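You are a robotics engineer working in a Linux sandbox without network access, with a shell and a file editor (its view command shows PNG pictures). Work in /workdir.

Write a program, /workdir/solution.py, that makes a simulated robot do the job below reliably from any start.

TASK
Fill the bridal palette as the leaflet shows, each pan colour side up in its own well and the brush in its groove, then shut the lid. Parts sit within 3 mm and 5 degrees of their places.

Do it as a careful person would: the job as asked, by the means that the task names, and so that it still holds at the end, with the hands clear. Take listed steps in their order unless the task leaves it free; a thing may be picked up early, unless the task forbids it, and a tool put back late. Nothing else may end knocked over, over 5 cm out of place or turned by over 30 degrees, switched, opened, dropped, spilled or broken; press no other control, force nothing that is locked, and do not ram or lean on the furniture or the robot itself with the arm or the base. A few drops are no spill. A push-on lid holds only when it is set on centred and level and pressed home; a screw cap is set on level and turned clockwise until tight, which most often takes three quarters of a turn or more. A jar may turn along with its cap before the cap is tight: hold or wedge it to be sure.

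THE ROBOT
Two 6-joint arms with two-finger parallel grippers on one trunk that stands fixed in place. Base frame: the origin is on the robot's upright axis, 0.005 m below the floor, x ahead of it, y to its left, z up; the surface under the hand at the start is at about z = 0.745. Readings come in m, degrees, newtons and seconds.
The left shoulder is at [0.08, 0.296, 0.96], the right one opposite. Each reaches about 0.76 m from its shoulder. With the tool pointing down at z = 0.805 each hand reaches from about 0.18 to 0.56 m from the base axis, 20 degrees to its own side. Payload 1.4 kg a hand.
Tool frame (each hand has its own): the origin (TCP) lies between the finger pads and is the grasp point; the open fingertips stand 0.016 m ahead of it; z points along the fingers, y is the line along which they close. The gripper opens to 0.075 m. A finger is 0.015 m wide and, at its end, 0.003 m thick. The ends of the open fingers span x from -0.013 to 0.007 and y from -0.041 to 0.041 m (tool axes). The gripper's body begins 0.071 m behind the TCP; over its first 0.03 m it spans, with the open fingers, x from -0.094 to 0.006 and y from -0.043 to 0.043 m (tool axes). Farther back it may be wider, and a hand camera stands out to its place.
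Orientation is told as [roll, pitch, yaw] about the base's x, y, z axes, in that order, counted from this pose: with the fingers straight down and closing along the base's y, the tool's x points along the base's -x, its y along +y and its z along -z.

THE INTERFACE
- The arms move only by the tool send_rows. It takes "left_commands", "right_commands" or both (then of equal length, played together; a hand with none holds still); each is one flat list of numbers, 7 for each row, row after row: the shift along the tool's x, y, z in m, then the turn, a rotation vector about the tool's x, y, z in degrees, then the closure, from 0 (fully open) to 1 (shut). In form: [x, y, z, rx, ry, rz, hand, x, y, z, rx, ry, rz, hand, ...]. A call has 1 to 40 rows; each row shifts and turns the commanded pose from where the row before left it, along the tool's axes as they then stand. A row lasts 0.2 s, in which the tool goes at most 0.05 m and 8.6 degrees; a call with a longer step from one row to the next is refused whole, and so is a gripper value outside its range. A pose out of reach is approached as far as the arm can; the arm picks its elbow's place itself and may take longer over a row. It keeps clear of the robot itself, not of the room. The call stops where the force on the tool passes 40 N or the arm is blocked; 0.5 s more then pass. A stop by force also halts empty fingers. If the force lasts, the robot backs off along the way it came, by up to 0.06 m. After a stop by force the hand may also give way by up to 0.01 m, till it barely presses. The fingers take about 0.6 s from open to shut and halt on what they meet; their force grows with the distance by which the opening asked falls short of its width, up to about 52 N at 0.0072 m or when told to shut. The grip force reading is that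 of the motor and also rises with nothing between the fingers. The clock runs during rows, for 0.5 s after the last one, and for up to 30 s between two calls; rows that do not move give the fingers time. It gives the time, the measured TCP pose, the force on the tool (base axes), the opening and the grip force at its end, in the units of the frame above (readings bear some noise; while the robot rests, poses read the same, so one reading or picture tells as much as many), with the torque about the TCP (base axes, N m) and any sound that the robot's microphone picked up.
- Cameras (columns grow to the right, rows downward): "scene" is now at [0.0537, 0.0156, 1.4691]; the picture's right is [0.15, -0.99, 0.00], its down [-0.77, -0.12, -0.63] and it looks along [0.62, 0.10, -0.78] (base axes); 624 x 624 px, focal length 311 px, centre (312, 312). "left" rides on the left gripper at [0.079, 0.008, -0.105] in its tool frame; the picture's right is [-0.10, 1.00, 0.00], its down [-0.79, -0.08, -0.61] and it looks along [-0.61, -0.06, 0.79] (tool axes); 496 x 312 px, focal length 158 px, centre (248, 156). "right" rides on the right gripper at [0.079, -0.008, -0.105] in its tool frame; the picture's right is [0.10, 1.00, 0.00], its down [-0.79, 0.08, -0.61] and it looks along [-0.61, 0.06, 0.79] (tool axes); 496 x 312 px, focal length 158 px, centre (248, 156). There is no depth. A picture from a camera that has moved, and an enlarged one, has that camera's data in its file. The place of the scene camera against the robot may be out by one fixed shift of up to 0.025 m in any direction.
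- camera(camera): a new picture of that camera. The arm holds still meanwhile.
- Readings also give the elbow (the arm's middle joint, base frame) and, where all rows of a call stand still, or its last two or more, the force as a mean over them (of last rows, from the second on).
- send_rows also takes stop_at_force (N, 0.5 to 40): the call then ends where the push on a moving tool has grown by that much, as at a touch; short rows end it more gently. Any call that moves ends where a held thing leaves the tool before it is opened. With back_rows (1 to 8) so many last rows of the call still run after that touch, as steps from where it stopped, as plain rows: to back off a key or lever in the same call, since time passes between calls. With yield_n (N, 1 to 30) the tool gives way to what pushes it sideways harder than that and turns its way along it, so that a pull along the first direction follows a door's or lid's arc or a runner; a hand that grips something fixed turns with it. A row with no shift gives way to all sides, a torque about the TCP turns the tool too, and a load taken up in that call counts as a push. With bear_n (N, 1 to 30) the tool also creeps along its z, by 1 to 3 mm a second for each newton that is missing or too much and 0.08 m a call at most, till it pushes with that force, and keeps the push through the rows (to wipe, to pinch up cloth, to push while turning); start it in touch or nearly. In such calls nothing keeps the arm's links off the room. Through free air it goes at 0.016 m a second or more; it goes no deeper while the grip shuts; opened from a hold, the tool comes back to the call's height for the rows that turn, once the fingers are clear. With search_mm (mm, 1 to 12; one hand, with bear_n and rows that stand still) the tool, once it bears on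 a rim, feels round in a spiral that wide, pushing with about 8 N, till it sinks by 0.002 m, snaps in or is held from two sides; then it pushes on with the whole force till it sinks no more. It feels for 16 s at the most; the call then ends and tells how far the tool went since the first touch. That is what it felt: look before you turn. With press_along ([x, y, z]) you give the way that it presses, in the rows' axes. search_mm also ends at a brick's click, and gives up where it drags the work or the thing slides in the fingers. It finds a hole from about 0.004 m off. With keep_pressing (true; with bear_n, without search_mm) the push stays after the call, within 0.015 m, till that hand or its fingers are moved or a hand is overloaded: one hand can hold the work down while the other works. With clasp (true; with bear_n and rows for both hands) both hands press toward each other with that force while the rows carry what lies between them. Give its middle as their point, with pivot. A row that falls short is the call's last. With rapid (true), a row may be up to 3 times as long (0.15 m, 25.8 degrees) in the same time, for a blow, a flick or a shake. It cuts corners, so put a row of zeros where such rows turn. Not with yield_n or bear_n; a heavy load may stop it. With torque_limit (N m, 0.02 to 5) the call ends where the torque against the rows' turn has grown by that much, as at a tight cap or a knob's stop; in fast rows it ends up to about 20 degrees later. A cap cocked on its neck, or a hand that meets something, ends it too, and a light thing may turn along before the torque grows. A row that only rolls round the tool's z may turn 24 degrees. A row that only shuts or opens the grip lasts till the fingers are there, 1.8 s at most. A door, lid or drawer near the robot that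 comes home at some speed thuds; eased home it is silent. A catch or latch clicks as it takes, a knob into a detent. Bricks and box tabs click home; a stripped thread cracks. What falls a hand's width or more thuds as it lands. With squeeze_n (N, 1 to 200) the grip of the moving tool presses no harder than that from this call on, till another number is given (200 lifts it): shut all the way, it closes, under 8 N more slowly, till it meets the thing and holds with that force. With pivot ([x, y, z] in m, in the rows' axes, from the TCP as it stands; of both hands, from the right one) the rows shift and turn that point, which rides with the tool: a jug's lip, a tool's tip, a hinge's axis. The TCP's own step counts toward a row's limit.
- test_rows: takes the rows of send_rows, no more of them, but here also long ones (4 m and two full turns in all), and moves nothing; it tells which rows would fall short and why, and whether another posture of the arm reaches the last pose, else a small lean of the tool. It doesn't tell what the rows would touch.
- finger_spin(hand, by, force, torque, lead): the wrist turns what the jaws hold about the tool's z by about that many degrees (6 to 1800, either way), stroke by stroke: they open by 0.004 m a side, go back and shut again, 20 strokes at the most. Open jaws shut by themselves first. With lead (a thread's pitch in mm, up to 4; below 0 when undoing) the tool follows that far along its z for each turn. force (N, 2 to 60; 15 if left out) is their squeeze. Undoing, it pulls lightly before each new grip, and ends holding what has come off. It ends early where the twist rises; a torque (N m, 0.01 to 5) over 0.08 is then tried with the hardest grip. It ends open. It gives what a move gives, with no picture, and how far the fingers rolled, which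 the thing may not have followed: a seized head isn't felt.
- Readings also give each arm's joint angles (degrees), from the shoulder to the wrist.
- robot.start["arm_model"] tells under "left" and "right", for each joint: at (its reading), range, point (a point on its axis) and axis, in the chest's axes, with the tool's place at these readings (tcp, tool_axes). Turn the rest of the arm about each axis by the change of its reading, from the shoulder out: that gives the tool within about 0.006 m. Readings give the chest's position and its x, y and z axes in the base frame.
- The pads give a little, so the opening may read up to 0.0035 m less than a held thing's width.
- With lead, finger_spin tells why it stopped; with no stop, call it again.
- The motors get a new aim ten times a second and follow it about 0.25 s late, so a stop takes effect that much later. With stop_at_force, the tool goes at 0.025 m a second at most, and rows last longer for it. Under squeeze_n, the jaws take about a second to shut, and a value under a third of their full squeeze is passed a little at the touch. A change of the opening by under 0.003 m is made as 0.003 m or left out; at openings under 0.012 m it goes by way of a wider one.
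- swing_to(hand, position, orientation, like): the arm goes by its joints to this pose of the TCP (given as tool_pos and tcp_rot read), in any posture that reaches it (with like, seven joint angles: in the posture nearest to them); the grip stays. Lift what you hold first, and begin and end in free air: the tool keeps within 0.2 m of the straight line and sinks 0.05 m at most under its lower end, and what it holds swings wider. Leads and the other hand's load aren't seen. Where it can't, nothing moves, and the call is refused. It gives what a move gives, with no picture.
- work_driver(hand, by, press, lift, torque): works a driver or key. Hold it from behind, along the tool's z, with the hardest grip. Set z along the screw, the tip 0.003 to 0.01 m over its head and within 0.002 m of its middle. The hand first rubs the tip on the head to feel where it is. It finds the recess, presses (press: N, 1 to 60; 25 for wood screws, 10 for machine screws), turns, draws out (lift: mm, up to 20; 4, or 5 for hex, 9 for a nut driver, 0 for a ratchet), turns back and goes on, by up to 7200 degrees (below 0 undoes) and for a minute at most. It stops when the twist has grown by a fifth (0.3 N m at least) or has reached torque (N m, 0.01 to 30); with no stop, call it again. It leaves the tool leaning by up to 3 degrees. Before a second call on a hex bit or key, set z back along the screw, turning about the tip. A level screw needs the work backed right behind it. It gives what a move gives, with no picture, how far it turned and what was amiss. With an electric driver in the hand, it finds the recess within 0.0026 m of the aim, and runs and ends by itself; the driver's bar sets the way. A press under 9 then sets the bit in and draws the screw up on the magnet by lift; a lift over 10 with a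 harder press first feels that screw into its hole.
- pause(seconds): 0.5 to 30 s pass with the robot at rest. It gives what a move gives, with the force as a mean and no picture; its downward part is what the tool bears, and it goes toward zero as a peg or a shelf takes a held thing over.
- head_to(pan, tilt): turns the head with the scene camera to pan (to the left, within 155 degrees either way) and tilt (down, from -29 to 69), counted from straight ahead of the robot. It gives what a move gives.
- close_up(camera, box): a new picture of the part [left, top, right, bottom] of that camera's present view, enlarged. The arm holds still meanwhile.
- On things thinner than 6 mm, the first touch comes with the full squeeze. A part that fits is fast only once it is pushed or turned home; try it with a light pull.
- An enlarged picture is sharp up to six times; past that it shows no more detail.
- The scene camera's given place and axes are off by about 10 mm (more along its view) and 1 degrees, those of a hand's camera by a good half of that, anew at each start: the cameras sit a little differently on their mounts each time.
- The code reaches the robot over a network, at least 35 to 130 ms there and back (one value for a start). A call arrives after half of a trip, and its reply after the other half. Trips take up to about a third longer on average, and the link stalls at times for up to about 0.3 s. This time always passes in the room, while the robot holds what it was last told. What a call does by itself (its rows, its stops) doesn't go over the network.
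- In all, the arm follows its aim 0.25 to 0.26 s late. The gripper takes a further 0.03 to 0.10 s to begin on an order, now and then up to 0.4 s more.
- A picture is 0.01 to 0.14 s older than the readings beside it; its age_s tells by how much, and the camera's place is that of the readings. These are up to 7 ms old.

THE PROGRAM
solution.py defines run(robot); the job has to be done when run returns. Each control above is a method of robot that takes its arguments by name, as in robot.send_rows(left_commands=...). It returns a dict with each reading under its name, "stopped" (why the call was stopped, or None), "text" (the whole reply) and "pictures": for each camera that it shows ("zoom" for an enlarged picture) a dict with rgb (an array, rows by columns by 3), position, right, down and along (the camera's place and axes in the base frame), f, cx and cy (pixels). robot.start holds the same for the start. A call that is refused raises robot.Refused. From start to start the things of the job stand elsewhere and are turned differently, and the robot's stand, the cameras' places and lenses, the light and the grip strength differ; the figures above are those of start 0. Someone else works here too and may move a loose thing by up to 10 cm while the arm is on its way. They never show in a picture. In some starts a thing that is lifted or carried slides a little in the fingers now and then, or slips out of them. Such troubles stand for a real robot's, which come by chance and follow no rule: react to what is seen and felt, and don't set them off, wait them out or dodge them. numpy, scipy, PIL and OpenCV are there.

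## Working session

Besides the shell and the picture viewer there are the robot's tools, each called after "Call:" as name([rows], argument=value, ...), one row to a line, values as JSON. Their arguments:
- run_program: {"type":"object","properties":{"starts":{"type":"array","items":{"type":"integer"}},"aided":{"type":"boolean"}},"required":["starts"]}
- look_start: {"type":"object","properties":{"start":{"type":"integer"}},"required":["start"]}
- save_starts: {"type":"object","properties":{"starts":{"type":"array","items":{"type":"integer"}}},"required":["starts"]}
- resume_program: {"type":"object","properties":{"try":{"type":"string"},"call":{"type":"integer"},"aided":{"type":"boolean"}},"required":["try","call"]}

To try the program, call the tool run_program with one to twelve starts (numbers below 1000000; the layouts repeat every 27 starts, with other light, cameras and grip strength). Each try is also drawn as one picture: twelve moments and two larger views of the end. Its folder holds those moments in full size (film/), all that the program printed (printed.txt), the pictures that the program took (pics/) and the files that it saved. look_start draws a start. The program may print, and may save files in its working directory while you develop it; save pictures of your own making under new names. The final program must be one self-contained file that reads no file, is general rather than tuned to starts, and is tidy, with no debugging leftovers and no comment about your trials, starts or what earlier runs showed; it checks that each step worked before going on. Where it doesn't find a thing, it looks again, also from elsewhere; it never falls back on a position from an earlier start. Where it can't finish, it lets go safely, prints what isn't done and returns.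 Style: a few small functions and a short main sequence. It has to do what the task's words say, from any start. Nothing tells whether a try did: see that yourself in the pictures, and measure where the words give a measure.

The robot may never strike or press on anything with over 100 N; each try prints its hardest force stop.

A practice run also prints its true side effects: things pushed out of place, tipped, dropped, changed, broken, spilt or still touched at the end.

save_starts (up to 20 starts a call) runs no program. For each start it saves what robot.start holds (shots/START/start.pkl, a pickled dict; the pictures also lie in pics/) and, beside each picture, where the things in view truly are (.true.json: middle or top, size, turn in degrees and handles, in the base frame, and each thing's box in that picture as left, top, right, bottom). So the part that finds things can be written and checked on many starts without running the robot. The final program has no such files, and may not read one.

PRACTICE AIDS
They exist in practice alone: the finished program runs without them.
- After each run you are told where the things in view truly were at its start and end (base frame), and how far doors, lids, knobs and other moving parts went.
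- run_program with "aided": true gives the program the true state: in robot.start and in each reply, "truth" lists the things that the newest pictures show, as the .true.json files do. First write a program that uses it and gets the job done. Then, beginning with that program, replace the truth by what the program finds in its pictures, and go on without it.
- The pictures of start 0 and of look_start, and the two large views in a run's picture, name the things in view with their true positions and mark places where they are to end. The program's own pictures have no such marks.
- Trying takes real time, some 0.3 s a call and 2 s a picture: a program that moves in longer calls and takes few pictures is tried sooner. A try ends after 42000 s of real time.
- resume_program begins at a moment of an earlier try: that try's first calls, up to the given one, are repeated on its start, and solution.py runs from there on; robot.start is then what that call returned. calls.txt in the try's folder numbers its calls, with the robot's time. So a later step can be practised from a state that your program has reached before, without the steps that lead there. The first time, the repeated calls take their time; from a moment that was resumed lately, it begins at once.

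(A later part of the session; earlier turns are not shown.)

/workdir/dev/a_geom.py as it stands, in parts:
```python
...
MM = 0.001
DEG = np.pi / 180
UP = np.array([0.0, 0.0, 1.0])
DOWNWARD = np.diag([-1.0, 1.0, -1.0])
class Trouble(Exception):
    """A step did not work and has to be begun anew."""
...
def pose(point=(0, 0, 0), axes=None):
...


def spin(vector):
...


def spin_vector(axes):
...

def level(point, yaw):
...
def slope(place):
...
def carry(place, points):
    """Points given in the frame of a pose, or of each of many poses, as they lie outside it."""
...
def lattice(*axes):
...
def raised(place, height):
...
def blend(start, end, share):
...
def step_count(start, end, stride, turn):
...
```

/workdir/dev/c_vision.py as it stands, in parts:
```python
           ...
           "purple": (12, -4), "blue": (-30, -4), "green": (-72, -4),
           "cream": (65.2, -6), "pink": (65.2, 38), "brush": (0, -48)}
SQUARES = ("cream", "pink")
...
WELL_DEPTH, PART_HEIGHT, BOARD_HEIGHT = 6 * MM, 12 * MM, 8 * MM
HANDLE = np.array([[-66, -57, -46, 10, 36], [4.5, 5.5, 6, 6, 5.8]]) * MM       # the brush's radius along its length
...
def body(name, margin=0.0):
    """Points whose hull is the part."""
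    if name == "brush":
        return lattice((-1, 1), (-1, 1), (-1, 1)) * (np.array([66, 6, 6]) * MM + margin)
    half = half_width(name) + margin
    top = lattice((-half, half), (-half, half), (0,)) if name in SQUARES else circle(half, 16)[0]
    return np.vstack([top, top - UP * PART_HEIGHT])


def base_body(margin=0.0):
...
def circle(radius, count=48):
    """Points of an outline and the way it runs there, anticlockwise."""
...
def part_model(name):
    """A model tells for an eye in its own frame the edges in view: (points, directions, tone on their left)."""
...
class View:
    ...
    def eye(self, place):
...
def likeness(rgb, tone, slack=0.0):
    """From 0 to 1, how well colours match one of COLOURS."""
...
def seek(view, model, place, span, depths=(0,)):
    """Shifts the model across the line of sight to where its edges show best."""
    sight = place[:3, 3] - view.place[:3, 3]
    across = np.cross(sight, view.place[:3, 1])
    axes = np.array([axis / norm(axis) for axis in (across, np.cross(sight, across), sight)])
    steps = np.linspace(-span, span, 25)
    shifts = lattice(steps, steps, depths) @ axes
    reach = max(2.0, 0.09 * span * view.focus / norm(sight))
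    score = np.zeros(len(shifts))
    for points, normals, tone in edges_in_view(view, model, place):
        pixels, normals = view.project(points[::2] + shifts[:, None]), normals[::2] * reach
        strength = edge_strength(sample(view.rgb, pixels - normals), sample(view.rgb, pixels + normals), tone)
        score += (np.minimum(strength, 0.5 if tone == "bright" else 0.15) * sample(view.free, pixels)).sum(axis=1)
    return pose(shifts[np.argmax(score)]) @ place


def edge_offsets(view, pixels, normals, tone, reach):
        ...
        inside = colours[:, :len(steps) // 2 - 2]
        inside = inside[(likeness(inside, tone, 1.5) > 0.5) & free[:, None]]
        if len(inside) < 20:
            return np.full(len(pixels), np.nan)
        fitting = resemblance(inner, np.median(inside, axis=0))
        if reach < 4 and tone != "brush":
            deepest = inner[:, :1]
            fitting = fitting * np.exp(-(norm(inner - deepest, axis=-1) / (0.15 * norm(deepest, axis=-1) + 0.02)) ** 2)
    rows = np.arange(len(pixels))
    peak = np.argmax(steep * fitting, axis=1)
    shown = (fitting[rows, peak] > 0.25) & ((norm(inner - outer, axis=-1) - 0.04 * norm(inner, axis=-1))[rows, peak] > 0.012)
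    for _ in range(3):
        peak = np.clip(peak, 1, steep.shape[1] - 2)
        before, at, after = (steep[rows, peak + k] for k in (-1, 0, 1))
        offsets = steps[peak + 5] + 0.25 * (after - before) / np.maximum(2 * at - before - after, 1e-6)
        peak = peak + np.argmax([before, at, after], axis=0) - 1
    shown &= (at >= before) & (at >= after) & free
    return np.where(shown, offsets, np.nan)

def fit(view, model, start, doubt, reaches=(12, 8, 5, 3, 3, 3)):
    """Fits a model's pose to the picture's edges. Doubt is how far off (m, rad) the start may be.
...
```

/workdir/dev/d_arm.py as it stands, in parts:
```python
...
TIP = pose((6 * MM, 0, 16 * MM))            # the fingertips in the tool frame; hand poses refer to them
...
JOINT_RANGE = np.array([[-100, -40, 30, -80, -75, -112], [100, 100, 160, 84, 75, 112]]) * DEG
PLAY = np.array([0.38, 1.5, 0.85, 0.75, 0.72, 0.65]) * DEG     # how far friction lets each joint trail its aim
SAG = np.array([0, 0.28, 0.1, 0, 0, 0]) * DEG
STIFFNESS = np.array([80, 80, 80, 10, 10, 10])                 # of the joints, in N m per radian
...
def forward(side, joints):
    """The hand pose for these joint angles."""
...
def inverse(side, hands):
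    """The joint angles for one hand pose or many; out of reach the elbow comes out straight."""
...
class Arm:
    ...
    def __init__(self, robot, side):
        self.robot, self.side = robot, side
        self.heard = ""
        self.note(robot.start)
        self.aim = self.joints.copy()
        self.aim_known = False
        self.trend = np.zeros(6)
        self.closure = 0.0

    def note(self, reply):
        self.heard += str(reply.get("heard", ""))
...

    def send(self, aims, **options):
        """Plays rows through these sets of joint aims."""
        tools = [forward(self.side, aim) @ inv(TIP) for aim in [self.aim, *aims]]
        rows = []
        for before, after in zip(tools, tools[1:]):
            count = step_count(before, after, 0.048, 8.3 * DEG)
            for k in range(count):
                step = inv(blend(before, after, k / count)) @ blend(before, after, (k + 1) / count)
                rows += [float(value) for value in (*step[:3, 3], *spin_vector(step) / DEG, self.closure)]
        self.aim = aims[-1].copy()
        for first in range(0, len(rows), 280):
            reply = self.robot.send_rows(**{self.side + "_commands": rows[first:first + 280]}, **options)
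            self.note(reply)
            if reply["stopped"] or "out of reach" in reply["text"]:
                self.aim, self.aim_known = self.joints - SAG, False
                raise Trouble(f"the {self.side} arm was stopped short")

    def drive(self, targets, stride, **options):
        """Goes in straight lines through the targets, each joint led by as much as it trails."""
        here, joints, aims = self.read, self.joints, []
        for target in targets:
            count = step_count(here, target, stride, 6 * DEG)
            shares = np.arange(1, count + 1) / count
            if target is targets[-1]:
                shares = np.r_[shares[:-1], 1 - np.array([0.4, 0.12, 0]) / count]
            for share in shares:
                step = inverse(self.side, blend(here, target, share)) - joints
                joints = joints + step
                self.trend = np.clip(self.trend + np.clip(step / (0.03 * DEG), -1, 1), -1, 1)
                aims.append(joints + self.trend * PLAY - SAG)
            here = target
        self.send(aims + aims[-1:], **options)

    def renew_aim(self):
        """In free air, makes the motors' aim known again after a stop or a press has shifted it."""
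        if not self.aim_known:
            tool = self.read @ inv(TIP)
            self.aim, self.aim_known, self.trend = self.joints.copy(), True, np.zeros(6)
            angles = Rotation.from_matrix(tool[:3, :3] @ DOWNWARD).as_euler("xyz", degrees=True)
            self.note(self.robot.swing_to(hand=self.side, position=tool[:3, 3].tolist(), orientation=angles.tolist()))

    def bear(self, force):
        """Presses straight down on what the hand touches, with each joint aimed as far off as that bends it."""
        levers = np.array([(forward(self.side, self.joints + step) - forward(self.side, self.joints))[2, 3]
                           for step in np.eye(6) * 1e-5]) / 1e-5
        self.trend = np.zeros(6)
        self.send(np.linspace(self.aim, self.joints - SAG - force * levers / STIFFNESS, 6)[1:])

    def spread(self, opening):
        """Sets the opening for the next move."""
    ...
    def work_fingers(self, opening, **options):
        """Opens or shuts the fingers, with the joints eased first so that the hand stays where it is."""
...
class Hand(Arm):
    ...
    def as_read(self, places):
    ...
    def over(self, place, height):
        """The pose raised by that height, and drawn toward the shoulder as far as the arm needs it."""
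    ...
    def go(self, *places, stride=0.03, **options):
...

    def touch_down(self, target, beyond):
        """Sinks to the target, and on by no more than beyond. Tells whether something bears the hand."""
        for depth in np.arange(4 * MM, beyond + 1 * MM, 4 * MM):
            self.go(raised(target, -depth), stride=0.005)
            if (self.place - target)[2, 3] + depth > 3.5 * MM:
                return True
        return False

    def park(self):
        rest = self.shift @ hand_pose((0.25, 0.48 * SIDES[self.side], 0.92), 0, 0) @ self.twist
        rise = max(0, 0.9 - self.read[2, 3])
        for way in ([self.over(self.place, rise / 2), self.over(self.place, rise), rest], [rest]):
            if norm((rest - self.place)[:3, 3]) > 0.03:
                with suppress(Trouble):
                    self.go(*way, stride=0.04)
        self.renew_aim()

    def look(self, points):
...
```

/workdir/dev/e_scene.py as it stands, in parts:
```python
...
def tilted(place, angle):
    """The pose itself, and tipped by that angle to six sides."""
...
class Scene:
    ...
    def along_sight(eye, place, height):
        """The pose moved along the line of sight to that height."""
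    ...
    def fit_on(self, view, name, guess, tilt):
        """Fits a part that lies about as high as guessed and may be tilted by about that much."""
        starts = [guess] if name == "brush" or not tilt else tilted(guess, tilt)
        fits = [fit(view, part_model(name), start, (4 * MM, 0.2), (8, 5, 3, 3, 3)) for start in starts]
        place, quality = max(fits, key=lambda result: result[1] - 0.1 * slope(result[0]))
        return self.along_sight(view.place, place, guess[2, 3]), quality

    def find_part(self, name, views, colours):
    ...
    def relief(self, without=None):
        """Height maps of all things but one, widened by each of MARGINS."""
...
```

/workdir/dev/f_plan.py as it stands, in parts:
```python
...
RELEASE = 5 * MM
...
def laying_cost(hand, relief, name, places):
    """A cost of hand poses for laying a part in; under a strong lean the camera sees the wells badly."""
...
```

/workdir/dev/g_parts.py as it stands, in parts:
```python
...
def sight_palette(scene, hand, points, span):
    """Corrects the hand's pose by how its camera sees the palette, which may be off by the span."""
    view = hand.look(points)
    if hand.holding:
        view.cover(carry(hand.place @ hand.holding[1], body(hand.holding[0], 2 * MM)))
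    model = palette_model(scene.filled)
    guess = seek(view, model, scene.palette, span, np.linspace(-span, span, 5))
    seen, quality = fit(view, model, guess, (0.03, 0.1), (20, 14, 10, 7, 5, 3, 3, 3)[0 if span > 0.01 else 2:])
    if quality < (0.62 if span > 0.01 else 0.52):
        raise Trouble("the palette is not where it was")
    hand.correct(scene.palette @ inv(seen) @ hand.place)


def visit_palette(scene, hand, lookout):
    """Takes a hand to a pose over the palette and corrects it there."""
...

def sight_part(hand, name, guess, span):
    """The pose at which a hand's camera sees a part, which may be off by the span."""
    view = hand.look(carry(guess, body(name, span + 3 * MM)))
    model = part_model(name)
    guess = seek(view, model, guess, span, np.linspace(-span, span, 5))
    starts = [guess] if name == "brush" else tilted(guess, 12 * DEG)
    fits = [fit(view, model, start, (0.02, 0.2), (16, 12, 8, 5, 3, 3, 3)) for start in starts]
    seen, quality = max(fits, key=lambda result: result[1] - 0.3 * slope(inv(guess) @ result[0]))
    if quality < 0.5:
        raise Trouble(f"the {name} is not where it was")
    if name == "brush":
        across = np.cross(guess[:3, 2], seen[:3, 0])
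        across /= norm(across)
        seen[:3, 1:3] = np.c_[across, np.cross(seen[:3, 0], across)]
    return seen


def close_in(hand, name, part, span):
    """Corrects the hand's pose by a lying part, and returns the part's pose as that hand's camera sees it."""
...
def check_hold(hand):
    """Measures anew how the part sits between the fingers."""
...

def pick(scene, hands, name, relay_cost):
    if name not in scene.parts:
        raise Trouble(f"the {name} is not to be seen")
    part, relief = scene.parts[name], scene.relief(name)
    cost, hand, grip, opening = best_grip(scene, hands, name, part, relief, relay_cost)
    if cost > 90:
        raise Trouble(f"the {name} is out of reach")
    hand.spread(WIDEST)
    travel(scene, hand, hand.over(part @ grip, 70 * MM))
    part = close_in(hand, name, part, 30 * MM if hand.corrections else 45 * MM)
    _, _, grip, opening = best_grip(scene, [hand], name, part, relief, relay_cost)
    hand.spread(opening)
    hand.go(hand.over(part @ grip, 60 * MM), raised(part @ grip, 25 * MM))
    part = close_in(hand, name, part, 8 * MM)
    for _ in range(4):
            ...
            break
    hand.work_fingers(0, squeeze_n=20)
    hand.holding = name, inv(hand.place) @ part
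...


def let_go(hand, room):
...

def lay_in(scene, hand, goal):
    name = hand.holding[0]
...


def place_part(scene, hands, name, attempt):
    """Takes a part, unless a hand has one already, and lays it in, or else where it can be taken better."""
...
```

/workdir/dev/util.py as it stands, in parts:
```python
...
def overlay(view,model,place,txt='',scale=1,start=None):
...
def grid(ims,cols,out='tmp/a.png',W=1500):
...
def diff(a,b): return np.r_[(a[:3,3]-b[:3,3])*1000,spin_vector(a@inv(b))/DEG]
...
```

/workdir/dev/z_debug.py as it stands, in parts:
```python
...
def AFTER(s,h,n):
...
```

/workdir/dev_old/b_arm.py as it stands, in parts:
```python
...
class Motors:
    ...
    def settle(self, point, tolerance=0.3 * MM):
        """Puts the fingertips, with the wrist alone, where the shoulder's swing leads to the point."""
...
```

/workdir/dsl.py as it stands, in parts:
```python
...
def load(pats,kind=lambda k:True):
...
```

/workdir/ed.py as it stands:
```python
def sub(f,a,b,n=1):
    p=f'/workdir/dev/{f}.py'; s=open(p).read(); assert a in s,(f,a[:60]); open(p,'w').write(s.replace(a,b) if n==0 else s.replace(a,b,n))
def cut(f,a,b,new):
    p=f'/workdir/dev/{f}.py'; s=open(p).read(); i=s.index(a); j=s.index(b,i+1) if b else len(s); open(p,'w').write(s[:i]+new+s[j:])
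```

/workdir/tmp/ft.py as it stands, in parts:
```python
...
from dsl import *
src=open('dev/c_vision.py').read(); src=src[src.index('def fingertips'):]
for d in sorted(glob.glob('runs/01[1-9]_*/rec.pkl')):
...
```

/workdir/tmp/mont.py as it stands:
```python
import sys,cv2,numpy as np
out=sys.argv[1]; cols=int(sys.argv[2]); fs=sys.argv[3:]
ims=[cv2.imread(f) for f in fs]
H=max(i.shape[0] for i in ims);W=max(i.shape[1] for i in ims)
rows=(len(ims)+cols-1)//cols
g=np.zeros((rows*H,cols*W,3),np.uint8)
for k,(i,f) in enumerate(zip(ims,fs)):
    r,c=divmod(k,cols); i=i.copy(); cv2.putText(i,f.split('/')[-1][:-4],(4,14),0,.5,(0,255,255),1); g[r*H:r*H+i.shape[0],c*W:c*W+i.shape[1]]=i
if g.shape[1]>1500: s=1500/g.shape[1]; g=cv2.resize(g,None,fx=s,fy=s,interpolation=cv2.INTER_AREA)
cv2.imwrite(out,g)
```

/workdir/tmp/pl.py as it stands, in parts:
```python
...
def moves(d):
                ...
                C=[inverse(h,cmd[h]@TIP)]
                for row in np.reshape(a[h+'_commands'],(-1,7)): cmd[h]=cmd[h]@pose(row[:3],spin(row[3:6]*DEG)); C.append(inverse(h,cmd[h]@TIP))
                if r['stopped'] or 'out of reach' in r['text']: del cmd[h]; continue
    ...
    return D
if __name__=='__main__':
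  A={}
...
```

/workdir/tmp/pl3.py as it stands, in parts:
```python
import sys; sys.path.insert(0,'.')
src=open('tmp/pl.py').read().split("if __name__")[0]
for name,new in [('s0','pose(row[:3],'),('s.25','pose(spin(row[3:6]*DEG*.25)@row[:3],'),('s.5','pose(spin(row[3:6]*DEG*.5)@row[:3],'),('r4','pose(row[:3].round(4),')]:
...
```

```bash
cd /workdir && cat > tmp/pl4.py <<'E'
import sys,warnings; warnings.simplefilter('ignore'); sys.path.insert(0,'.')
src=open('tmp/pl.py').read().split("if __name__")[0]
for name,new in [('r4','pose(row[:3].round(4),spin(row[3:6]*DEG))'),('r4t1','pose(row[:3].round(4),spin(row[3:6].round(1)*DEG))'),('r4t2','pose(row[:3].round(4),spin(row[3:6].round(2)*DEG))'),('r4rad3','pose(row[:3].round(4),spin((row[3:6]*DEG).round(3)))'),('r4rad4','pose(row[:3].round(4),spin((row[3:6]*DEG).round(4)))'),('r5','pose(row[:3].round(5),spin(row[3:6]*DEG))')]:
    exec(src.replace('pose(row[:3],spin(row[3:6]*DEG))',new)); S=[]; C=[]; W=[]
    for d in sys.argv[1:]:
      for h,M in moves(d).items():
        M=[m for m in M if len(m['C'])>4]
        e=np.array([m['C'][-1]-m['q'] for m in M]); dr=np.array([m['C'][-1]-m['C'][-4] for m in M]); mv=np.array([m['q']-m['q0'] for m in M])
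        V=[[e[(dr[:,j]*s>.03)&(mv[:,j]*s>.3),j] for s in(1,-1)] for j in range(6)]
        S.append([np.mean([np.mean(np.minimum(1,np.abs(v-np.median(v)))) for v in vv]) for vv in V]); C.append([(np.median(a)+np.median(b))/2 for a,b in V]); W.append([(np.median(a)-np.median(b))/2 for a,b in V])
    print(name,'scatter',(100*np.mean(S,0)).round(1),'centre',np.mean(C,0),np.std(C,0))
E
python3 tmp/pl4.py runs/015_* 2>&1 | head; python3 - <<'E'
import pickle
s,rec=pickle.load(open('/workdir/runs/015_start1/rec.pkl','rb'))
for k,a,r in rec[:3]:
    print(k, r['text'][:900]); print()
E
```

```text
r4 scatter [10.9 24.  25.5 26.5 17.5 14.5] centre [-0.03 -0.19 -0.06 -0.08 -0.01 -0.01] [0.11 0.07 0.18 0.1  0.07 0.15]
r4t1 scatter [32.7 51.  61.6 56.5 46.2 54.5] centre [ 0.01  0.12 -0.7   0.48 -0.12 -0.  ] [0.45 0.43 0.85 1.2  0.51 0.91]
r4t2 scatter [10.8 24.1 24.6 25.6 17.2 13.9] centre [-0.03 -0.16 -0.08 -0.05 -0.02 -0.04] [0.11 0.07 0.16 0.07 0.07 0.12]
r4rad3 scatter [22.2 37.5 47.7 45.6 32.5 26. ] centre [-0.06 -0.13 -0.37  0.3   0.02  0.1 ] [0.2  0.29 0.64 0.66 0.37 0.42]
r4rad4 scatter [11.1 24.1 25.8 26.9 17.7 14.4] centre [-0.02 -0.19 -0.05 -0.1   0.   -0.  ] [0.12 0.06 0.18 0.1  0.06 0.14]
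r5 scatter [11.9 25.7 29.1 28.3 17.6 14.8] centre [-0.05 -0.18  0.   -0.15 -0.02 -0.02] [0.11 0.19 0.28 0.09 0.07 0.16]
send_rows time: 2.9
left_tool_pos: [0.2572, 0.48, 0.9343]
left_tcp_rot: [-0.5, 0.0, 0.0]
left_contact_force: [-3.2, -3.5, -1.1]
left_torque: [0.01, 0.08, 0.06]
left_opening: 0.075
left_gripper_force: 0.1
left_joint angles: [-36.9, 7.5, 0.0, 107.1, 65.7, 89.6, -36.9]
left_elbow: [0.1031, 0.3331, 1.222]
right_tool_pos: [0.3779, -0.4357, 0.9501]
right_tcp_rot: [-0.6, -0.3, -0.6]
right_contact_force: [-0.7, -0.3, 0.2]
right_torque: [-0.03, -0.04, -0.01]
right_opening: 0.075
right_gripper_force: 0.1
right_joint angles: [-20.4, 25.2, 0.0, 80.5, 73.8, 90.5, -19.8]
right_elbow: [0.184, -0.346, 1.1991]
left joints allow a turn about the tool's z of: [80.0, -160.0]
chest position: [-0.0001, 0.0, 0.96]
chest axes: [[1.0, 0.0, 0.0], [0.0, 1.0, 0.0], [0.0, 0.0, 1.0]]
head pan, tilt: [8.9, 61.8]

swing_to time: 3.7
left_tool_pos: [0.257, 0.4797, 0.9344]
left_tcp_rot: [-0.4, 0.1, -0.1]
left_contact_force: [0.6, 0.1, 0.0]
left_torque: [0.02, 0.0, 0.03]
left_opening: 0.075
left_gripper_force: 0.0
left_joint angles: [-36.8, 7.4, 0.0, 107.1, 65.8, 89.7, -36.9]
left_elbow: [0.1031, 0.332, 1.222]
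right_tool_pos: [0.3779, -0.4357, 0.9501]
right_tcp_rot: [-0.6, -0.3, -0.6]
right_contact_force: [0.2, -0.3, -0.7]
right_torque: [0.02, -0.01, -0.02]
right_opening: 0.075
right_gripper_force: 0.1
right_joint angles: [-20.4, 25.2, 0.0, 80.5, 73.8, 90.5, -19.8]
right_elbow: [0.184, -0.346, 1.1991]
chest position: [-0.0001, 0.0, 0.96]
chest axes: [[1.0, 0.0, 0.0], [0.0, 1.0, 0.0], [0.0, 0.0, 1.0]]
head pan, tilt: [8.9, 61.8]

close_up 3.62 times; it has an f, cx and cy of its own
```

```bash
cd /workdir && cat tmp/ev.py dsl.py; python3 tmp/ev.py gold 'runs/01[45]_*' 2>&1 | head -30
```

```text
exec(open('dsl.py').read())
# re-evaluates hand-camera fits on recorded pictures; shows the worst
class H:
    holding=None; place=np.eye(4)
    def look(s,p): return s.v
    def correct(s,p): pass
_fit=fit; F=[]
def fit(v,m,*a): r=_fit(v,m,*a); F.append((r[1],m,r[0])); return r
R={}; W=[]
for e in load(sys.argv[2:],lambda k:sys.argv[1] in('all',k) or (sys.argv[1]=='parts' and k!='pal')):
    h=H(); h.v=e['view']; F.clear()
    try:
        if e['kind']=='pal':
            class S: palette=e['guess']; filled=e['filled']; lid=LID_OPEN
            sight_palette(S,h,None,e['span'])
        else: sight_part(h,e['kind'],e['guess'],e['span'])
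    except Trouble: pass
    q,m,X=max(F,key=lambda x:x[0]); k=e['kind']+('W' if e['span']>.02 else ''); R.setdefault(k,[]).append(q); W.append((q,k,e['tag'],overlay(h.v,m,X,f"{e['tag']} {k} {q:.2f}"))); W.sort(key=lambda x:x[0]); del W[60:]
for k,v in sorted(R.items()): print(k,len(v),np.percentile(v,[0,10,50]))
seen=set(); ims=[]
for q,k,t,im in W:
    if (k,t.split(':')[0]) not in seen: seen.add((k,t.split(':')[0])); ims.append(im)
grid(ims[:9],3)
import glob
for f in sorted(glob.glob('dev/[a-y]_*.py'))+['dev/util.py']: exec(compile(open(f).read(),f,'exec'))
def load(pats,kind=lambda k:True):
    for pat in pats:
      for d in sorted(glob.glob(pat)):
        s,rec=pickle.load(open(d+'/rec.pkl','rb'))
        for e in pickle.load(open(d+'/ds.pkl','rb')):
            if not kind(e['kind']): continue
            p=dict(rec[e['i']-1][2]['pictures']['zoom']); p['rgb']=cv2.imdecode(p['rgb'],1)
            v=View(p,e['eye'],e['gains']); v.free=np.float32(np.unpackbits(e['free'])[:v.free.size].reshape(v.free.shape))
            e['view']=v; e['tag']=d[5:].replace('start','')+':'+str(e['i']); yield e
gold 29 [0.51 0.57 0.79]
goldW 5 [0.72 0.83 1.  ]
```

```bash
cd /workdir && for r in 015_start0 015_start1 015_start6 015_start22; do awk '/PART gold/{f=1} f&&/lay_in|put_down/{exit} f' runs/$r/trace.txt | sed 's/  */ /g' | cut -c1-130; done
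```

```text
[95] PART gold
[95] travel right [0.482, -0.154, 0.841] yaw 17 lean 21 strain 0.01
[97] part q 1.00 corr [-1.2 1.1 -3. -1.1 -0.2 -0.1] tilt 0.5 tip [-2.69 0.71 66.32]
[99] part q 0.78 corr [ 0.1 -0.5 0.4 -0.7 -0.1 0. ] tilt 0.5 tip [-8.43 0.16 16.46]
[101] part q 0.90 corr [ 0.7 0.3 -0.7 -0.5 1.3 -0.1] tilt 1.9 tip [-6.07 -2.29 -6.61]
[105] part q 0.95 corr [ 1.1 -0. 0.2 0.2 -0.3 -0. ] tilt 1.3 tip [-6.83 -2.52 -6.32]
[105] hold 30.90 [-9.03 0.35 -3.35] part-seat [261.98 68.62 23.91] tilt 1.3 yaw -5.5
[95] PART gold
[95] travel left [0.415, -0.082, 0.848] yaw -39 lean 16 strain 0.72
[97] part q 1.00 corr [-4. -2.8 3.5 -2.9 -8.8 0.1] tilt 0.6 tip [-4.03 4.57 62.11]
[99] part q 0.91 corr [ 0.3 0.6 -0.7 0.7 1.1 -0. ] tilt 1.2 tip [-10.17 2.9 10.83]
[101] part q 0.77 corr [ 1.7 2.3 0.2 -0.8 -1.4 -0.2] tilt 0.7 tip [-3.33 0.07 -4.69]
[103] part q 0.79 corr [ 1. -0.4 1.6 -0. -0.1 0. ] tilt 0.7 tip [-5.43 5.07 -9.71]
[105] part q 0.78 corr [-1.2 -0.4 -1. 0. 0.1 -0. ] tilt 0.7 tip [-5.36 5.15 -9.66]
[107] part q 0.92 corr [-1.7 -1.9 -1. 0.9 1.2 -0.1] tilt 1.1 tip [-4.5 5.36 -6.3 ]
[111] part q 0.91 corr [ 2.3 0.7 0.4 -0.2 -0.3 0. ] tilt 1.2 tip [-5.58 5.29 -5.79]
[111] hold 30.70 [-9.08 -0.5 -3.16] part-seat [222.34 7.61 20.79] tilt 1.2 yaw -0.2
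[92] PART gold
[92] travel right [0.639, -0.276, 0.849] yaw 10 lean 26 strain 0.21
[94] part q 1.00 corr [ 20.2 -10.5 6.2 2.3 1.3 -0.2] tilt 2.5 tip [-24.51 12.37 59.28]
[96] part q 0.74 corr [ 1. -5.6 1.6 -0.3 -0.4 -0.1] tilt 2.3 tip [-6.63 6.95 18. ]
[98] part q 0.93 corr [-0.1 -1.9 -0.7 -0.6 1.4 0. ] tilt 1.6 tip [-3.83 0.88 -3.41]
[100] part q 0.92 corr [ 1.7 -0.4 0.6 -0.1 -0.1 -0. ] tilt 1.4 tip [-4. -0.66 -2.41]
[102] part q 0.92 corr [ 0.2 0.5 -0.1 0.2 -0.1 -0. ] tilt 1.6 tip [-2.31 -0.18 -1.13]
[104] part q 0.92 corr [ 0.1 -0. -0.9 0.1 0.1 -0. ] tilt 1.7 tip [-8.72 -0.05 -8.39]
[108] part q 0.87 corr [ 0.6 2.4 1.2 -0.1 -0.3 0. ] tilt 1.6 tip [-9.04 -1.71 -8.14]
[108] hold 31.10 [-11.84 0.3 -3.24] part-seat [247.63 279.18 22.95] tilt 1.6 yaw 7.4
[96] PART gold
[96] travel right [0.53, -0.318, 0.837] yaw -50 lean 11 strain 0.25
[98] part q 0.72 corr [ 11. -11.8 -14.7 10.9 -1. -0.3] tilt 10.6 tip [-14.93 16.68 78.81]
[100] part q 0.55 corr [ 19.7 24.5 -16. -17.4 -4.2 -2.3] tilt 10.2 tip [-24.2 -26.31 34.27]
[102] part q 0.57 corr [-11.7 -2.7 14.6 -2.2 3.4 -0.7] tilt 10.3 tip [-2.93 -7.59 8.86]
[104] part q 0.51 corr [ 0.1 -1. -0.9 7.8 -2.8 1.1] tilt 6.6 tip [ 3.56 -5.02 11.99]
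[106] part q 0.61 corr [-4.6 -4.6 7.3 -6.1 7.3 -1.2] tilt 8.0 tip [ 9.05 -2.09 2.04]
[108] part q 0.55 corr [-2.1 3. 0. -0.9 -1. 0.3] tilt 8.8 tip [11.55 -3.9 3.6 ]
[111] hold 0.00 None 
[111] TROUBLE the gold is not in the fingers
[115] survey pal [0.389, -0.148, 0.77] -93.15 missing [] filled 2 [('orange', [-0.0, 0.1], 0)] TRUE orange [-0. -0.5 0. ] 0
[115] PART gold
[115] travel right [0.531, -0.317, 0.837] yaw -50 lean 9 strain 0.31
[117] part q 1.00 corr [ 4.7 -4. -2.9 -1.7 1.1 0. ] tilt 2.0 tip [-8.03 8.99 65.56]
[119] part q 0.86 corr [-0.1 1.8 -0. 1.6 -0.3 0. ] tilt 0.5 tip [-4.66 2.84 15.2 ]
[121] part q 0.74 corr [-0.8 -1.6 0.8 -0.8 -0.7 0. ] tilt 1.0 tip [-2.78 6.03 -8.71]
[123] part q 0.76 corr [ 0.9 1.5 1.9 -0.1 -0.3 0. ] tilt 1.2 tip [-3.93 4.71 -8.95]
[125] part q 0.69 corr [ 0. 0.7 -0.2 0. -0. 0. ] tilt 1.3 tip [-3.11 4.19 -8.09]
[129] part q 0.70 corr [ 0. -1. -0.6 -0.1 0.1 -0. ] tilt 1.3 tip [-3.67 3.79 -8.04]
[129] hold 31.00 [-6.59 0.32 -7. ] part-seat [239.16 117.82 21.06] tilt 1.3 yaw 3.1
```

```bash
cd /workdir && rm -f tmp/a.png && python3 tmp/mont.py tmp/a.png 3 runs/015_start22/d098_gold.jpg runs/015_start22/d100_gold.jpg runs/015_start22/d102_gold.jpg runs/015_start22/d117_gold.jpg runs/015_start22/d121_gold.jpg runs/015_start6/d096_gold.jpg
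```

```text
(no output)
```

View /workdir/tmp/a.png

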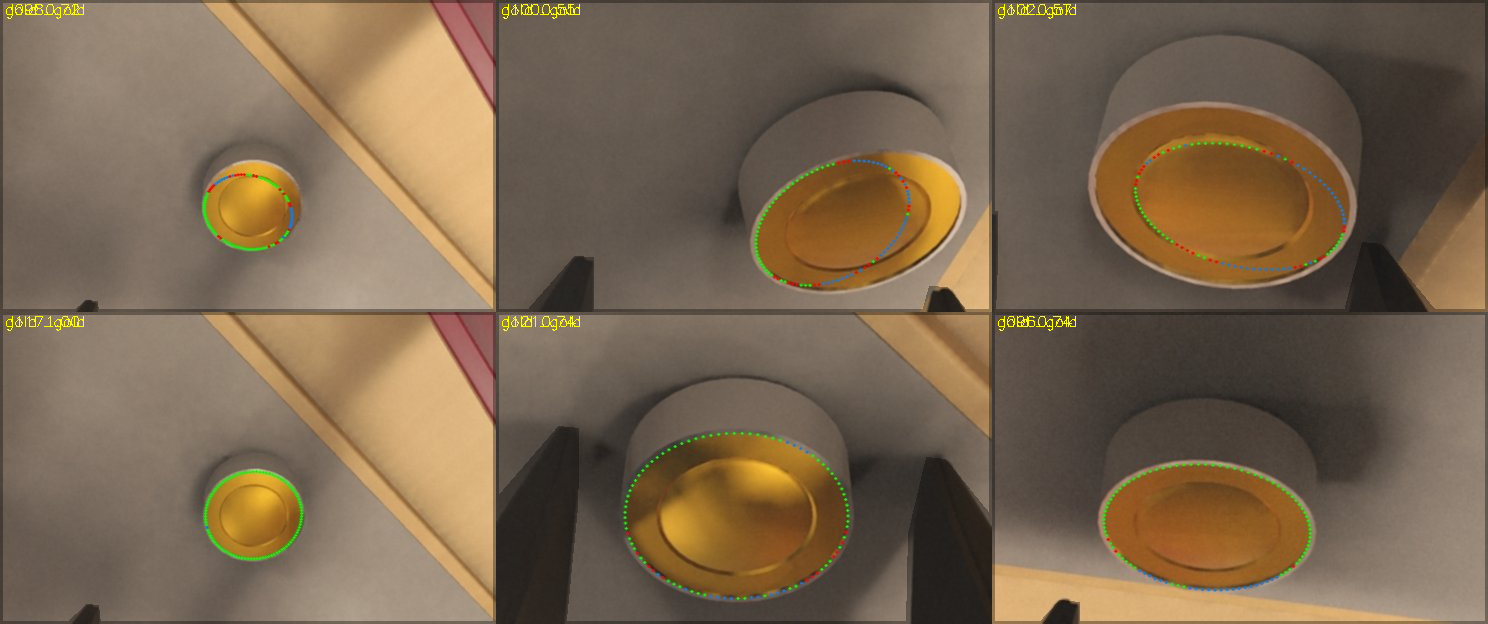

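```bash
cd /workdir && cat > tmp/rob.py <<'E'
exec(open('dsl.py').read())
# robustness of sight_part against wrong tilt guesses; reference = best of many
class H:
    holding=None; place=np.eye(4)
    def look(s,p): return s.v
rng=np.random.default_rng(0); R={}
try: REF=pickle.load(open('tmp/ref.pkl','rb'))
except Exception: REF={}
t0=time.time(); n=0
for j,e in enumerate(load(sys.argv[1:],lambda k:k not in('pal','brush'))):
    wide=e['span']>.02
    if not wide and j%5 and e['kind']!='gold': continue
    h=H(); h.v=v=e['view']; h.mount=v.place; m=part_model(e['kind'])
    if e['tag'] not in REF:
        REF[e['tag']]=max((fit(v,m,s,(.02,.3),(16,12,8,5,3,3,3)) for g in tilted(e['guess'],25*DEG) for s in [seek(v,m,g,max(e['span'],.015),np.linspace(-.03,.03,5))]),key=lambda r:r[1])
    X,q=REF[e['tag']]
    if q<.65: continue
    for k in range(4 if wide else 2):
        a=rng.uniform(0,7); g=pose(rng.uniform(-.6,.6,3)*e['span'])@X@pose(axes=spin(np.array([np.cos(a),np.sin(a),0])*(25 if wide else 8)*DEG))
        try: Y=sight_part(h,e['kind'],g,e['span']); ok=0 if norm((X-Y)[:3,3])<.003 else 2
        except Trouble: ok=1
        n+=1; R.setdefault(e['kind']+'W'*wide,[0,0,0])[ok]+=1
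print(dict(sorted(R.items())),(time.time()-t0)/n); pickle.dump(REF,open('tmp/ref.pkl','wb'))
E
python3 tmp/rob.py 'runs/015_*' 2>&1 | tail -3
```

```text
{'blue': [12, 0, 0], 'blueW': [16, 0, 0], 'brown': [8, 0, 0], 'brownW': [15, 0, 1], 'cream': [29, 0, 7], 'creamW': [38, 0, 22], 'gold': [46, 0, 0], 'goldW': [18, 0, 2], 'green': [10, 0, 0], 'greenW': [16, 0, 0], 'orange': [6, 0, 0], 'orangeW': [20, 0, 0], 'pink': [33, 0, 3], 'pinkW': [42, 0, 10], 'purple': [8, 0, 0], 'purpleW': [16, 0, 0]} 0.17978778150346544
```

```bash
cd /workdir && python3 - <<'E'
from ed import *
sub('c_vision','''    rows = np.arange(len(pixels))
    peak = np.argmax(steep * fitting, axis=1)
''','''    rows = np.arange(len(pixels))
    peak = np.argmax(steep * fitting * (1 if tone == "bright" else 1 - 0.7 * likeness(outer, tone)), axis=1)
''')
cut('g_parts','def sight_part','    if name == "brush":\n        across','''def sight_part(hand, name, guess, span):
    """The pose at which a hand's camera sees a part, which may be off by the span. Edge on, it tells nothing."""
    eye = carry(inv(guess), (hand.place @ hand.mount)[:3, 3])
    if name != "brush" and eye[2] < 0.17 * norm(eye):
        return guess
    view = hand.look(carry(guess, body(name, span + 3 * MM)))
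    model, fits = part_model(name), []
    for start in [guess] if name == "brush" else tilted(guess, (22 if span > 0.01 else 10) * DEG):
        start = seek(view, model, start, span, np.linspace(-span, span, 5))
        fits.append(fit(view, model, start, (span, 0.2), (16, 12, 8, 5, 3, 3, 3)))
    fits = [result for result in fits if norm((result[0] - guess)[:3, 3]) < 2 * span] + [(guess, 0)]
    seen, quality = max(fits, key=lambda result: result[1] - 0.2 * slope(inv(guess) @ result[0]))
    if quality < 0.5:
        raise Trouble(f"the {name} is not where it was")
''')
s=open('tmp/rob.py').read()
s=s.replace("        n+=1;","        if ok==2 and (not W or W[-1][0]!=e['tag']): W.append((e['tag'],overlay(v,m,Y,e['tag']+str(diff(Y,X).round()))))\n        n+=1;").replace('R={}','R={}; W=[]')+"if W: grid([w[1] for w in W[::max(1,len(W)//6)][:6]],3)\n"
open('tmp/rob.py','w').write(s)
E
rm -f tmp/a.png; python3 tmp/rob.py 'runs/015_*' 2>&1 | tail -3
```

```text
{'blue': [12, 0, 0], 'blueW': [16, 0, 0], 'brown': [8, 0, 0], 'brownW': [16, 0, 0], 'cream': [30, 0, 6], 'creamW': [55, 0, 5], 'gold': [44, 0, 2], 'goldW': [20, 0, 0], 'green': [10, 0, 0], 'greenW': [16, 0, 0], 'orange': [6, 0, 0], 'orangeW': [20, 0, 0], 'pink': [33, 0, 3], 'pinkW': [52, 0, 0], 'purple': [8, 0, 0], 'purpleW': [16, 0, 0]} 0.23495821599607114
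```

View /workdir/tmp/a.png

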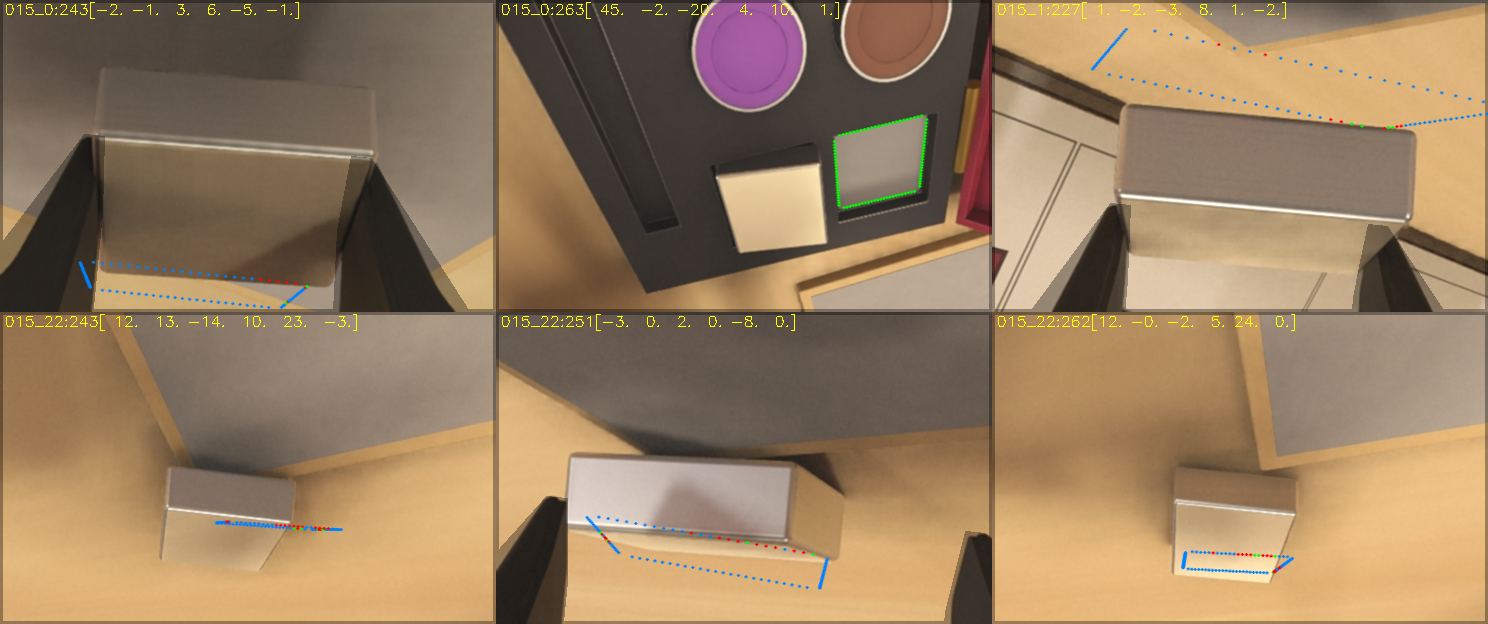

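```bash
cd /workdir && python3 - <<'E'
from ed import *
sub('g_parts','if name != "brush" and eye[2] < 0.17 * norm(eye):','if name != "brush" and eye[2] < 0.15 * norm(eye) and span < 0.01:')
sub('g_parts','''    fits = [result for result in fits if norm((result[0] - guess)[:3, 3]) < 2 * span] + [(guess, 0)]
    seen, quality = max(fits, key=lambda result: result[1] - 0.2 * slope(inv(guess) @ result[0]))
    if quality < 0.5:
''','''    shifts = [norm((place - guess)[:3, 3]) / span for place, _ in fits]
    best = np.argmax([quality - 0.2 * slope(inv(guess) @ place) - 0.1 * shift for (place, quality), shift in zip(fits, shifts)])
    seen, quality = fits[best]
    if quality < 0.5 or shifts[best] > 2.2:
''')
sub('c_vision','return pose(shifts[np.argmax(score)]) @ place','return pose(shifts[np.argmax(score * (1 - 0.1 * norm(shifts, axis=1) / span))]) @ place')
# --- arm
sub('d_arm','PLAY = np.array([0.38, 1.5, 0.85, 0.75, 0.72, 0.65]) * DEG ','PLAY = np.array([0.32, 1.35, 0.72, 0.64, 0.6, 0.52]) * DEG ')
sub('d_arm','SAG = np.array([0, 0.28, 0.1, 0, 0, 0]) * DEG','SAG = np.array([0, 0.17, 0.08, 0.05, 0, 0]) * DEG')
sub('d_arm','''        self.aim = self.joints.copy()
        self.aim_known = False
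        self.trend = np.zeros(6)
''','''        self.aim = self.read
        self.trend, self.play, self.sag = np.zeros(6), PLAY, SAG
''')
cut('d_arm','    def send(self','    def drive','''    def send(self, aims, **options):
        """Plays rows through these sets of joint aims, and keeps track of the pose that the motors aim at."""
        tool, rows = self.aim @ inv(TIP), []
        for aim in aims:
            start, end = tool, forward(self.side, aim) @ inv(TIP)
            for share in np.linspace(0, 1, step_count(start, end, 0.048, 8.3 * DEG) + 1)[1:]:
                step = inv(tool) @ blend(start, end, share)
                shift, turn = step[:3, 3].round(4), (spin_vector(step) / DEG).round(2)
                tool = tool @ pose(shift, spin(turn * DEG))
                rows += [float(value) for value in (*shift, *turn, self.closure)]
        for first in range(0, len(rows), 280):
            reply = self.robot.send_rows(**{self.side + "_commands": rows[first:first + 280]}, **options)
            self.note(reply)
            if reply["stopped"] or "out of reach" in reply["text"]:
                self.aim = self.read
                raise Trouble(f"the {self.side} arm was stopped short")
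        self.aim = tool @ TIP

''')
sub('d_arm','aims.append(joints + self.trend * PLAY - SAG)','aims.append(joints + self.trend * self.play - self.sag)')
cut('d_arm','    def renew_aim','    def bear','''    def renew_aim(self):
        """In free air, sets the motors' aim outright, since a stop leaves it uncertain."""
        tool = self.read @ inv(TIP)
        angles = Rotation.from_matrix(tool[:3, :3] @ DOWNWARD).as_euler("xyz", degrees=True)
        reply = self.robot.swing_to(hand=self.side, position=tool[:3, 3].tolist(), orientation=angles.tolist())
        self.aim, self.trend, self.play, self.sag = self.read, np.zeros(6), PLAY, SAG
        self.note(reply)

''')
sub('d_arm','np.linspace(self.aim, self.joints - SAG - force','np.linspace(inverse(self.side, self.aim), self.joints - self.sag - force')
sub('d_arm','''        self.trend = np.zeros(6)
        self.send([self.joints - SAG])
        self.spread(opening)
        self.send([self.aim] * 2, **options)''','''        self.trend, eased = np.zeros(6), self.joints - self.sag
        self.send([eased])
        self.spread(opening)
        self.send([eased] * 2, **options)''')
sub('d_arm','''    def touch_down(''','''    def settle(self, target):
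        """Goes to a near target, and learns in a few short moves how much more or less the joints trail there."""
        for _ in range(4):
            self.go(target, stride=0.008)
            if norm((self.place - target)[:3, 3]) < 0.9 * MM:
                return
            short = np.clip(inverse(self.side, self.as_read(target)) - self.joints, -0.5 * DEG, 0.5 * DEG)
            self.play = np.clip(self.play + 0.35 * short * self.trend, 0.6 * PLAY, 1.3 * PLAY)
            self.sag = np.clip(self.sag - 0.55 * short, SAG - 0.6 * DEG, SAG + 0.6 * DEG)

    def touch_down(''')
sub('d_arm','''        for way in ([self.over(self.place, rise / 2), self.over(self.place, rise), rest], [rest]):
            if norm((rest - self.place)[:3, 3]) > 0.03:
                with suppress(Trouble):
                    self.go(*way, stride=0.04)
        self.renew_aim()
''','''        if norm((rest - self.place)[:3, 3]) > 0.01:
            for way in ([self.over(self.place, rise / 2), self.over(self.place, rise), rest], [rest]):
                with suppress(Trouble):
                    self.go(*way, stride=0.04)
                    break
            self.renew_aim()
''')
# --- pick
cut('g_parts','''    hand.go(hand.over(part @ grip, 60 * MM), raised''','    hand.work_fingers(0, squeeze_n=20)','''    hand.go(hand.over(part @ grip, 60 * MM), raised(part @ grip, 28 * MM))
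    part = reach_round(hand, name, close_in(hand, name, part, 9 * MM), grip)
''')
sub('g_parts','def pick(','''def reach_round(hand, name, part, grip):
    """Lowers the open fingers round a part, lifting them again if they don't get there. Returns the part's pose."""
    for height in (12, 0, 0, 12, 0, 0):
        hand.settle(raised(part @ grip, height * MM))
        part = close_in(hand, name, part, 5 * MM)
        error = (inv(part) @ hand.place - grip)[:3, 3] / MM
        if norm(error[:2]) < 3 and -2 < error[2] < 1.5:
            break
    if norm(error[:2]) > 6 or error[2] > 3:
        raise Trouble(f"the fingers do not get round the {name}")
    return part


def pick(''')
cut('g_parts','def lay_in','def place_part','''def hover(scene, hand, place, near):
    """Brings the held part to that pose over the palette, as the hand's camera sees the points near it."""
    for _ in range(5):
        hand.settle(place @ inv(hand.holding[1]))
        sight_palette(scene, hand, near, 5 * MM)
        error = (hand.place @ hand.holding[1] - place)[:3, 3]
        if norm(error[:2]) < 1.2 * MM and abs(error[2]) < 3 * MM:
            return


def nest(scene, hand, goal, near):
    """Dips one corner of a square pan into its well, slides it against the walls and sinks the pan level."""
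    name, held = hand.holding
    bottom = pose(-UP * PART_HEIGHT)

    def tipped(corner, angle, shift, height):
        return goal @ bottom @ pose((corner * shift + UP * height) * MM, spin(np.cross(UP, corner) * angle * DEG)) @ inv(bottom)

    corners = lattice((-1, 1), (-1, 1), (0,))
    costs = laying_cost(hand, scene.relief(name), name, np.array([tipped(corner, 6, -3, 3) for corner in corners]) @ inv(held))
    for corner in corners[np.argsort(costs)[[0, 0, 1]]]:
        hover(scene, hand, tipped(corner, 6, -3, 13), near)
        way = [(6, -3, 6.5), (6, 2, 5.5), (6, 2, 4.5), (0, 1, 1)]
        hand.go(*[tipped(corner, *stage) @ inv(hand.holding[1]) for stage in way], stride=0.002)
        check_hold(hand)
        sight_palette(scene, hand, near, 8 * MM)
        if (hand.place @ hand.holding[1] - goal)[2, 3] < 4 * MM:
            return
        hand.go(raised(hand.place, 8 * MM), stride=0.005)
        check_hold(hand)


def lay_in(scene, hand, goal):
    name = hand.holding[0]
    visit_palette(scene, hand, hand.over(goal @ inv(hand.holding[1]), 45 * MM))
    near = carry(scene.palette, base_body()) if name == "brush" else carry(goal, circle(65 * MM)[0])
    hand.go(raised(goal @ inv(hand.holding[1]), 22 * MM), stride=0.01)
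    check_hold(hand)
    sight_palette(scene, hand, near, 8 * MM)
    if name in SQUARES:
        nest(scene, hand, goal, near)
    else:
        hover(scene, hand, raised(goal, WELL_DEPTH + 2 * MM), near)
        hand.go(raised(goal @ inv(hand.holding[1]), 3 * MM), stride=0.005)
        AFTER(scene, hand, near)
    let_go(hand, RELEASE)


''')
sub('g_parts','if quality < (0.62 if span > 0.01 else 0.52):','if quality < (0.62 if span > 0.01 else 0.52) * (1 - 0.04 * len(scene.filled)):')
sub('c_vision','"brush": (0, -48)}','"brush": (0.8, -48)}')
E
cat tmp/seat.py; grep -n "self.aim\|aim_known" dev/[a-z]_*.py | head -20
```

```text
# re-evaluates the scene camera's seated check against the truth: seat.py NAME|all runs...
import sys; sys.path.insert(0,'.')
from dsl import *
tr=lambda *a:None
def pic(r): p=dict(r['pictures']['zoom']); p['rgb']=cv2.imdecode(p['rgb'],1); return p
for d in sys.argv[2:]:
    s,rec=pickle.load(open(d+'/rec.pkl','rb'))
    class R: start=s
    sc=Scene(R); L=open(d+'/trace.txt').read().split('\n'); prev=None
    for l in L:
        if ' survey ' not in l or 'TRUE' not in l: continue
        i=int(l[1:l.index(']')]); n=l.split('TRUE')[1].split()[0]; T=np.array(l.split('TRUE')[1].split('[')[1].split(']')[0].split(),float)
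        if sys.argv[1] not in(n,'all') or norm(T)>15: continue
        r=rec[i-1][2]; p=pic(r); v=View(p,camera_pose(p),sc.camera.gains); t=[x for x in r['truth'] if x['name']=='bridal palette'][0]
        P=level(np.array(t['centre'])+UP*.008,t['yaw']*DEG); k=int(l.split('filled')[1].split()[0])
        m=palette_model({x:seat(x) for x in list(LEAFLET)[:k]})
        P=seek(v,m,P,.04,np.linspace(-.04,.04,5)); P,q=fit(v,m,P,(.03,.1))
        X,qq=sc.fit_on(v,n,P@seat(n),8*DEG); e=inv(P@seat(n))@X
        print(d[9:],i,n,f'{q:.2f} {qq:.2f}',diff(e,pose()).round(1),is_seated(n,inv(P)@X),'TRUE',T)
dev/d_arm.py:63:        self.aim = self.read
dev/d_arm.py:77:        tool, rows = self.aim @ inv(TIP), []
dev/d_arm.py:89:                self.aim = self.read
dev/d_arm.py:91:        self.aim = tool @ TIP
dev/d_arm.py:114:        self.aim, self.trend, self.play, self.sag = self.read, np.zeros(6), PLAY, SAG
dev/d_arm.py:122:        self.send(np.linspace(inverse(self.side, self.aim), self.joints - self.sag - force * levers / STIFFNESS, 6)[1:])
```

```bash
cd /workdir && python3 - <<'E'
from ed import *
sub('g_parts','tipped(corner, 6, -3, 3)','tipped(corner, 8, -3, 4)')
sub('g_parts','tipped(corner, 6, -3, 13)','tipped(corner, 8, -3, 13)')
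sub('g_parts','[(6, -3, 6.5), (6, 2, 5.5), (6, 2, 4.5), (0, 1, 1)]','[(8, -3, 7.7), (8, 3.5, 7.3), (8, 3.5, 5), (0, 2, 0.5)]')
sub('e_scene','''        return self.along_sight(view.place, place, guess[2, 3]), quality
''','''        if name == "brush":
            butt, neck = (self.along_sight(view.place, place @ pose((x, 0, 0)), guess[2, 3])[:3, 3] for x in HANDLE[0, [0, -1]])
            place = level((butt + neck) / 2, np.arctan2(*(neck - butt)[1::-1])) @ pose((-HANDLE[0, [0, -1]].mean(), 0, 0))
        return self.along_sight(view.place, place, guess[2, 3]), quality
''')
E
python3 tmp/seat.py brush runs/015_* runs/014_* 2>&1 | sed 's/  */ /g' | head -30; grep -n "elsewhere" runs/015_*/trace.txt
```

```text
start0 369 brush 0.82 0.69 [-3. 0.8 0. 0.7 0.1 0.3] True TRUE [-2.2 0. 2. ]
start22 448 brush 0.85 1.00 [-0.4 0.1 -0. 1.3 -1. -0.3] True TRUE [-0.5 -0.1 0. ]
start22 486 brush 0.86 0.77 [-1.2 -0.4 -0. 1.3 -1.1 -0.4] True TRUE [-0.5 -0.1 0. ]
start22 530 brush 0.85 0.93 [-1.2 -0.2 -0. 1.1 -1.1 -0.3] True TRUE [-0.5 -0.1 0. ]
start22 570 brush 0.84 0.91 [-3.6 0.3 -0.1 1.2 -1. -1.1] False TRUE [-3.4 -1.2 2. ]
runs/015_start0/trace.txt:111:[194] NOTE elsewhere
runs/015_start0/trace.txt:229:[415] NOTE elsewhere
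runs/015_start0/trace.txt:231:[433] NOTE elsewhere
runs/015_start0/trace.txt:233:[451] NOTE elsewhere
runs/015_start0/trace.txt:235:[469] NOTE elsewhere
runs/015_start0/trace.txt:237:[487] NOTE elsewhere
runs/015_start0/trace.txt:239:[505] NOTE elsewhere
runs/015_start0/trace.txt:241:[523] NOTE elsewhere
runs/015_start22/trace.txt:357:[616] NOTE elsewhere
runs/015_start22/trace.txt:359:[634] NOTE elsewhere
runs/015_start22/trace.txt:361:[652] NOTE elsewhere
runs/015_start22/trace.txt:363:[670] NOTE elsewhere
runs/015_start22/trace.txt:365:[688] NOTE elsewhere
runs/015_start22/trace.txt:367:[706] NOTE elsewhere
runs/015_start22/trace.txt:369:[724] NOTE elsewhere
runs/015_start22/trace.txt:371:[742] NOTE elsewhere
runs/015_start6/trace.txt:109:[192] NOTE elsewhere
runs/015_start6/trace.txt:156:[281] NOTE elsewhere
```

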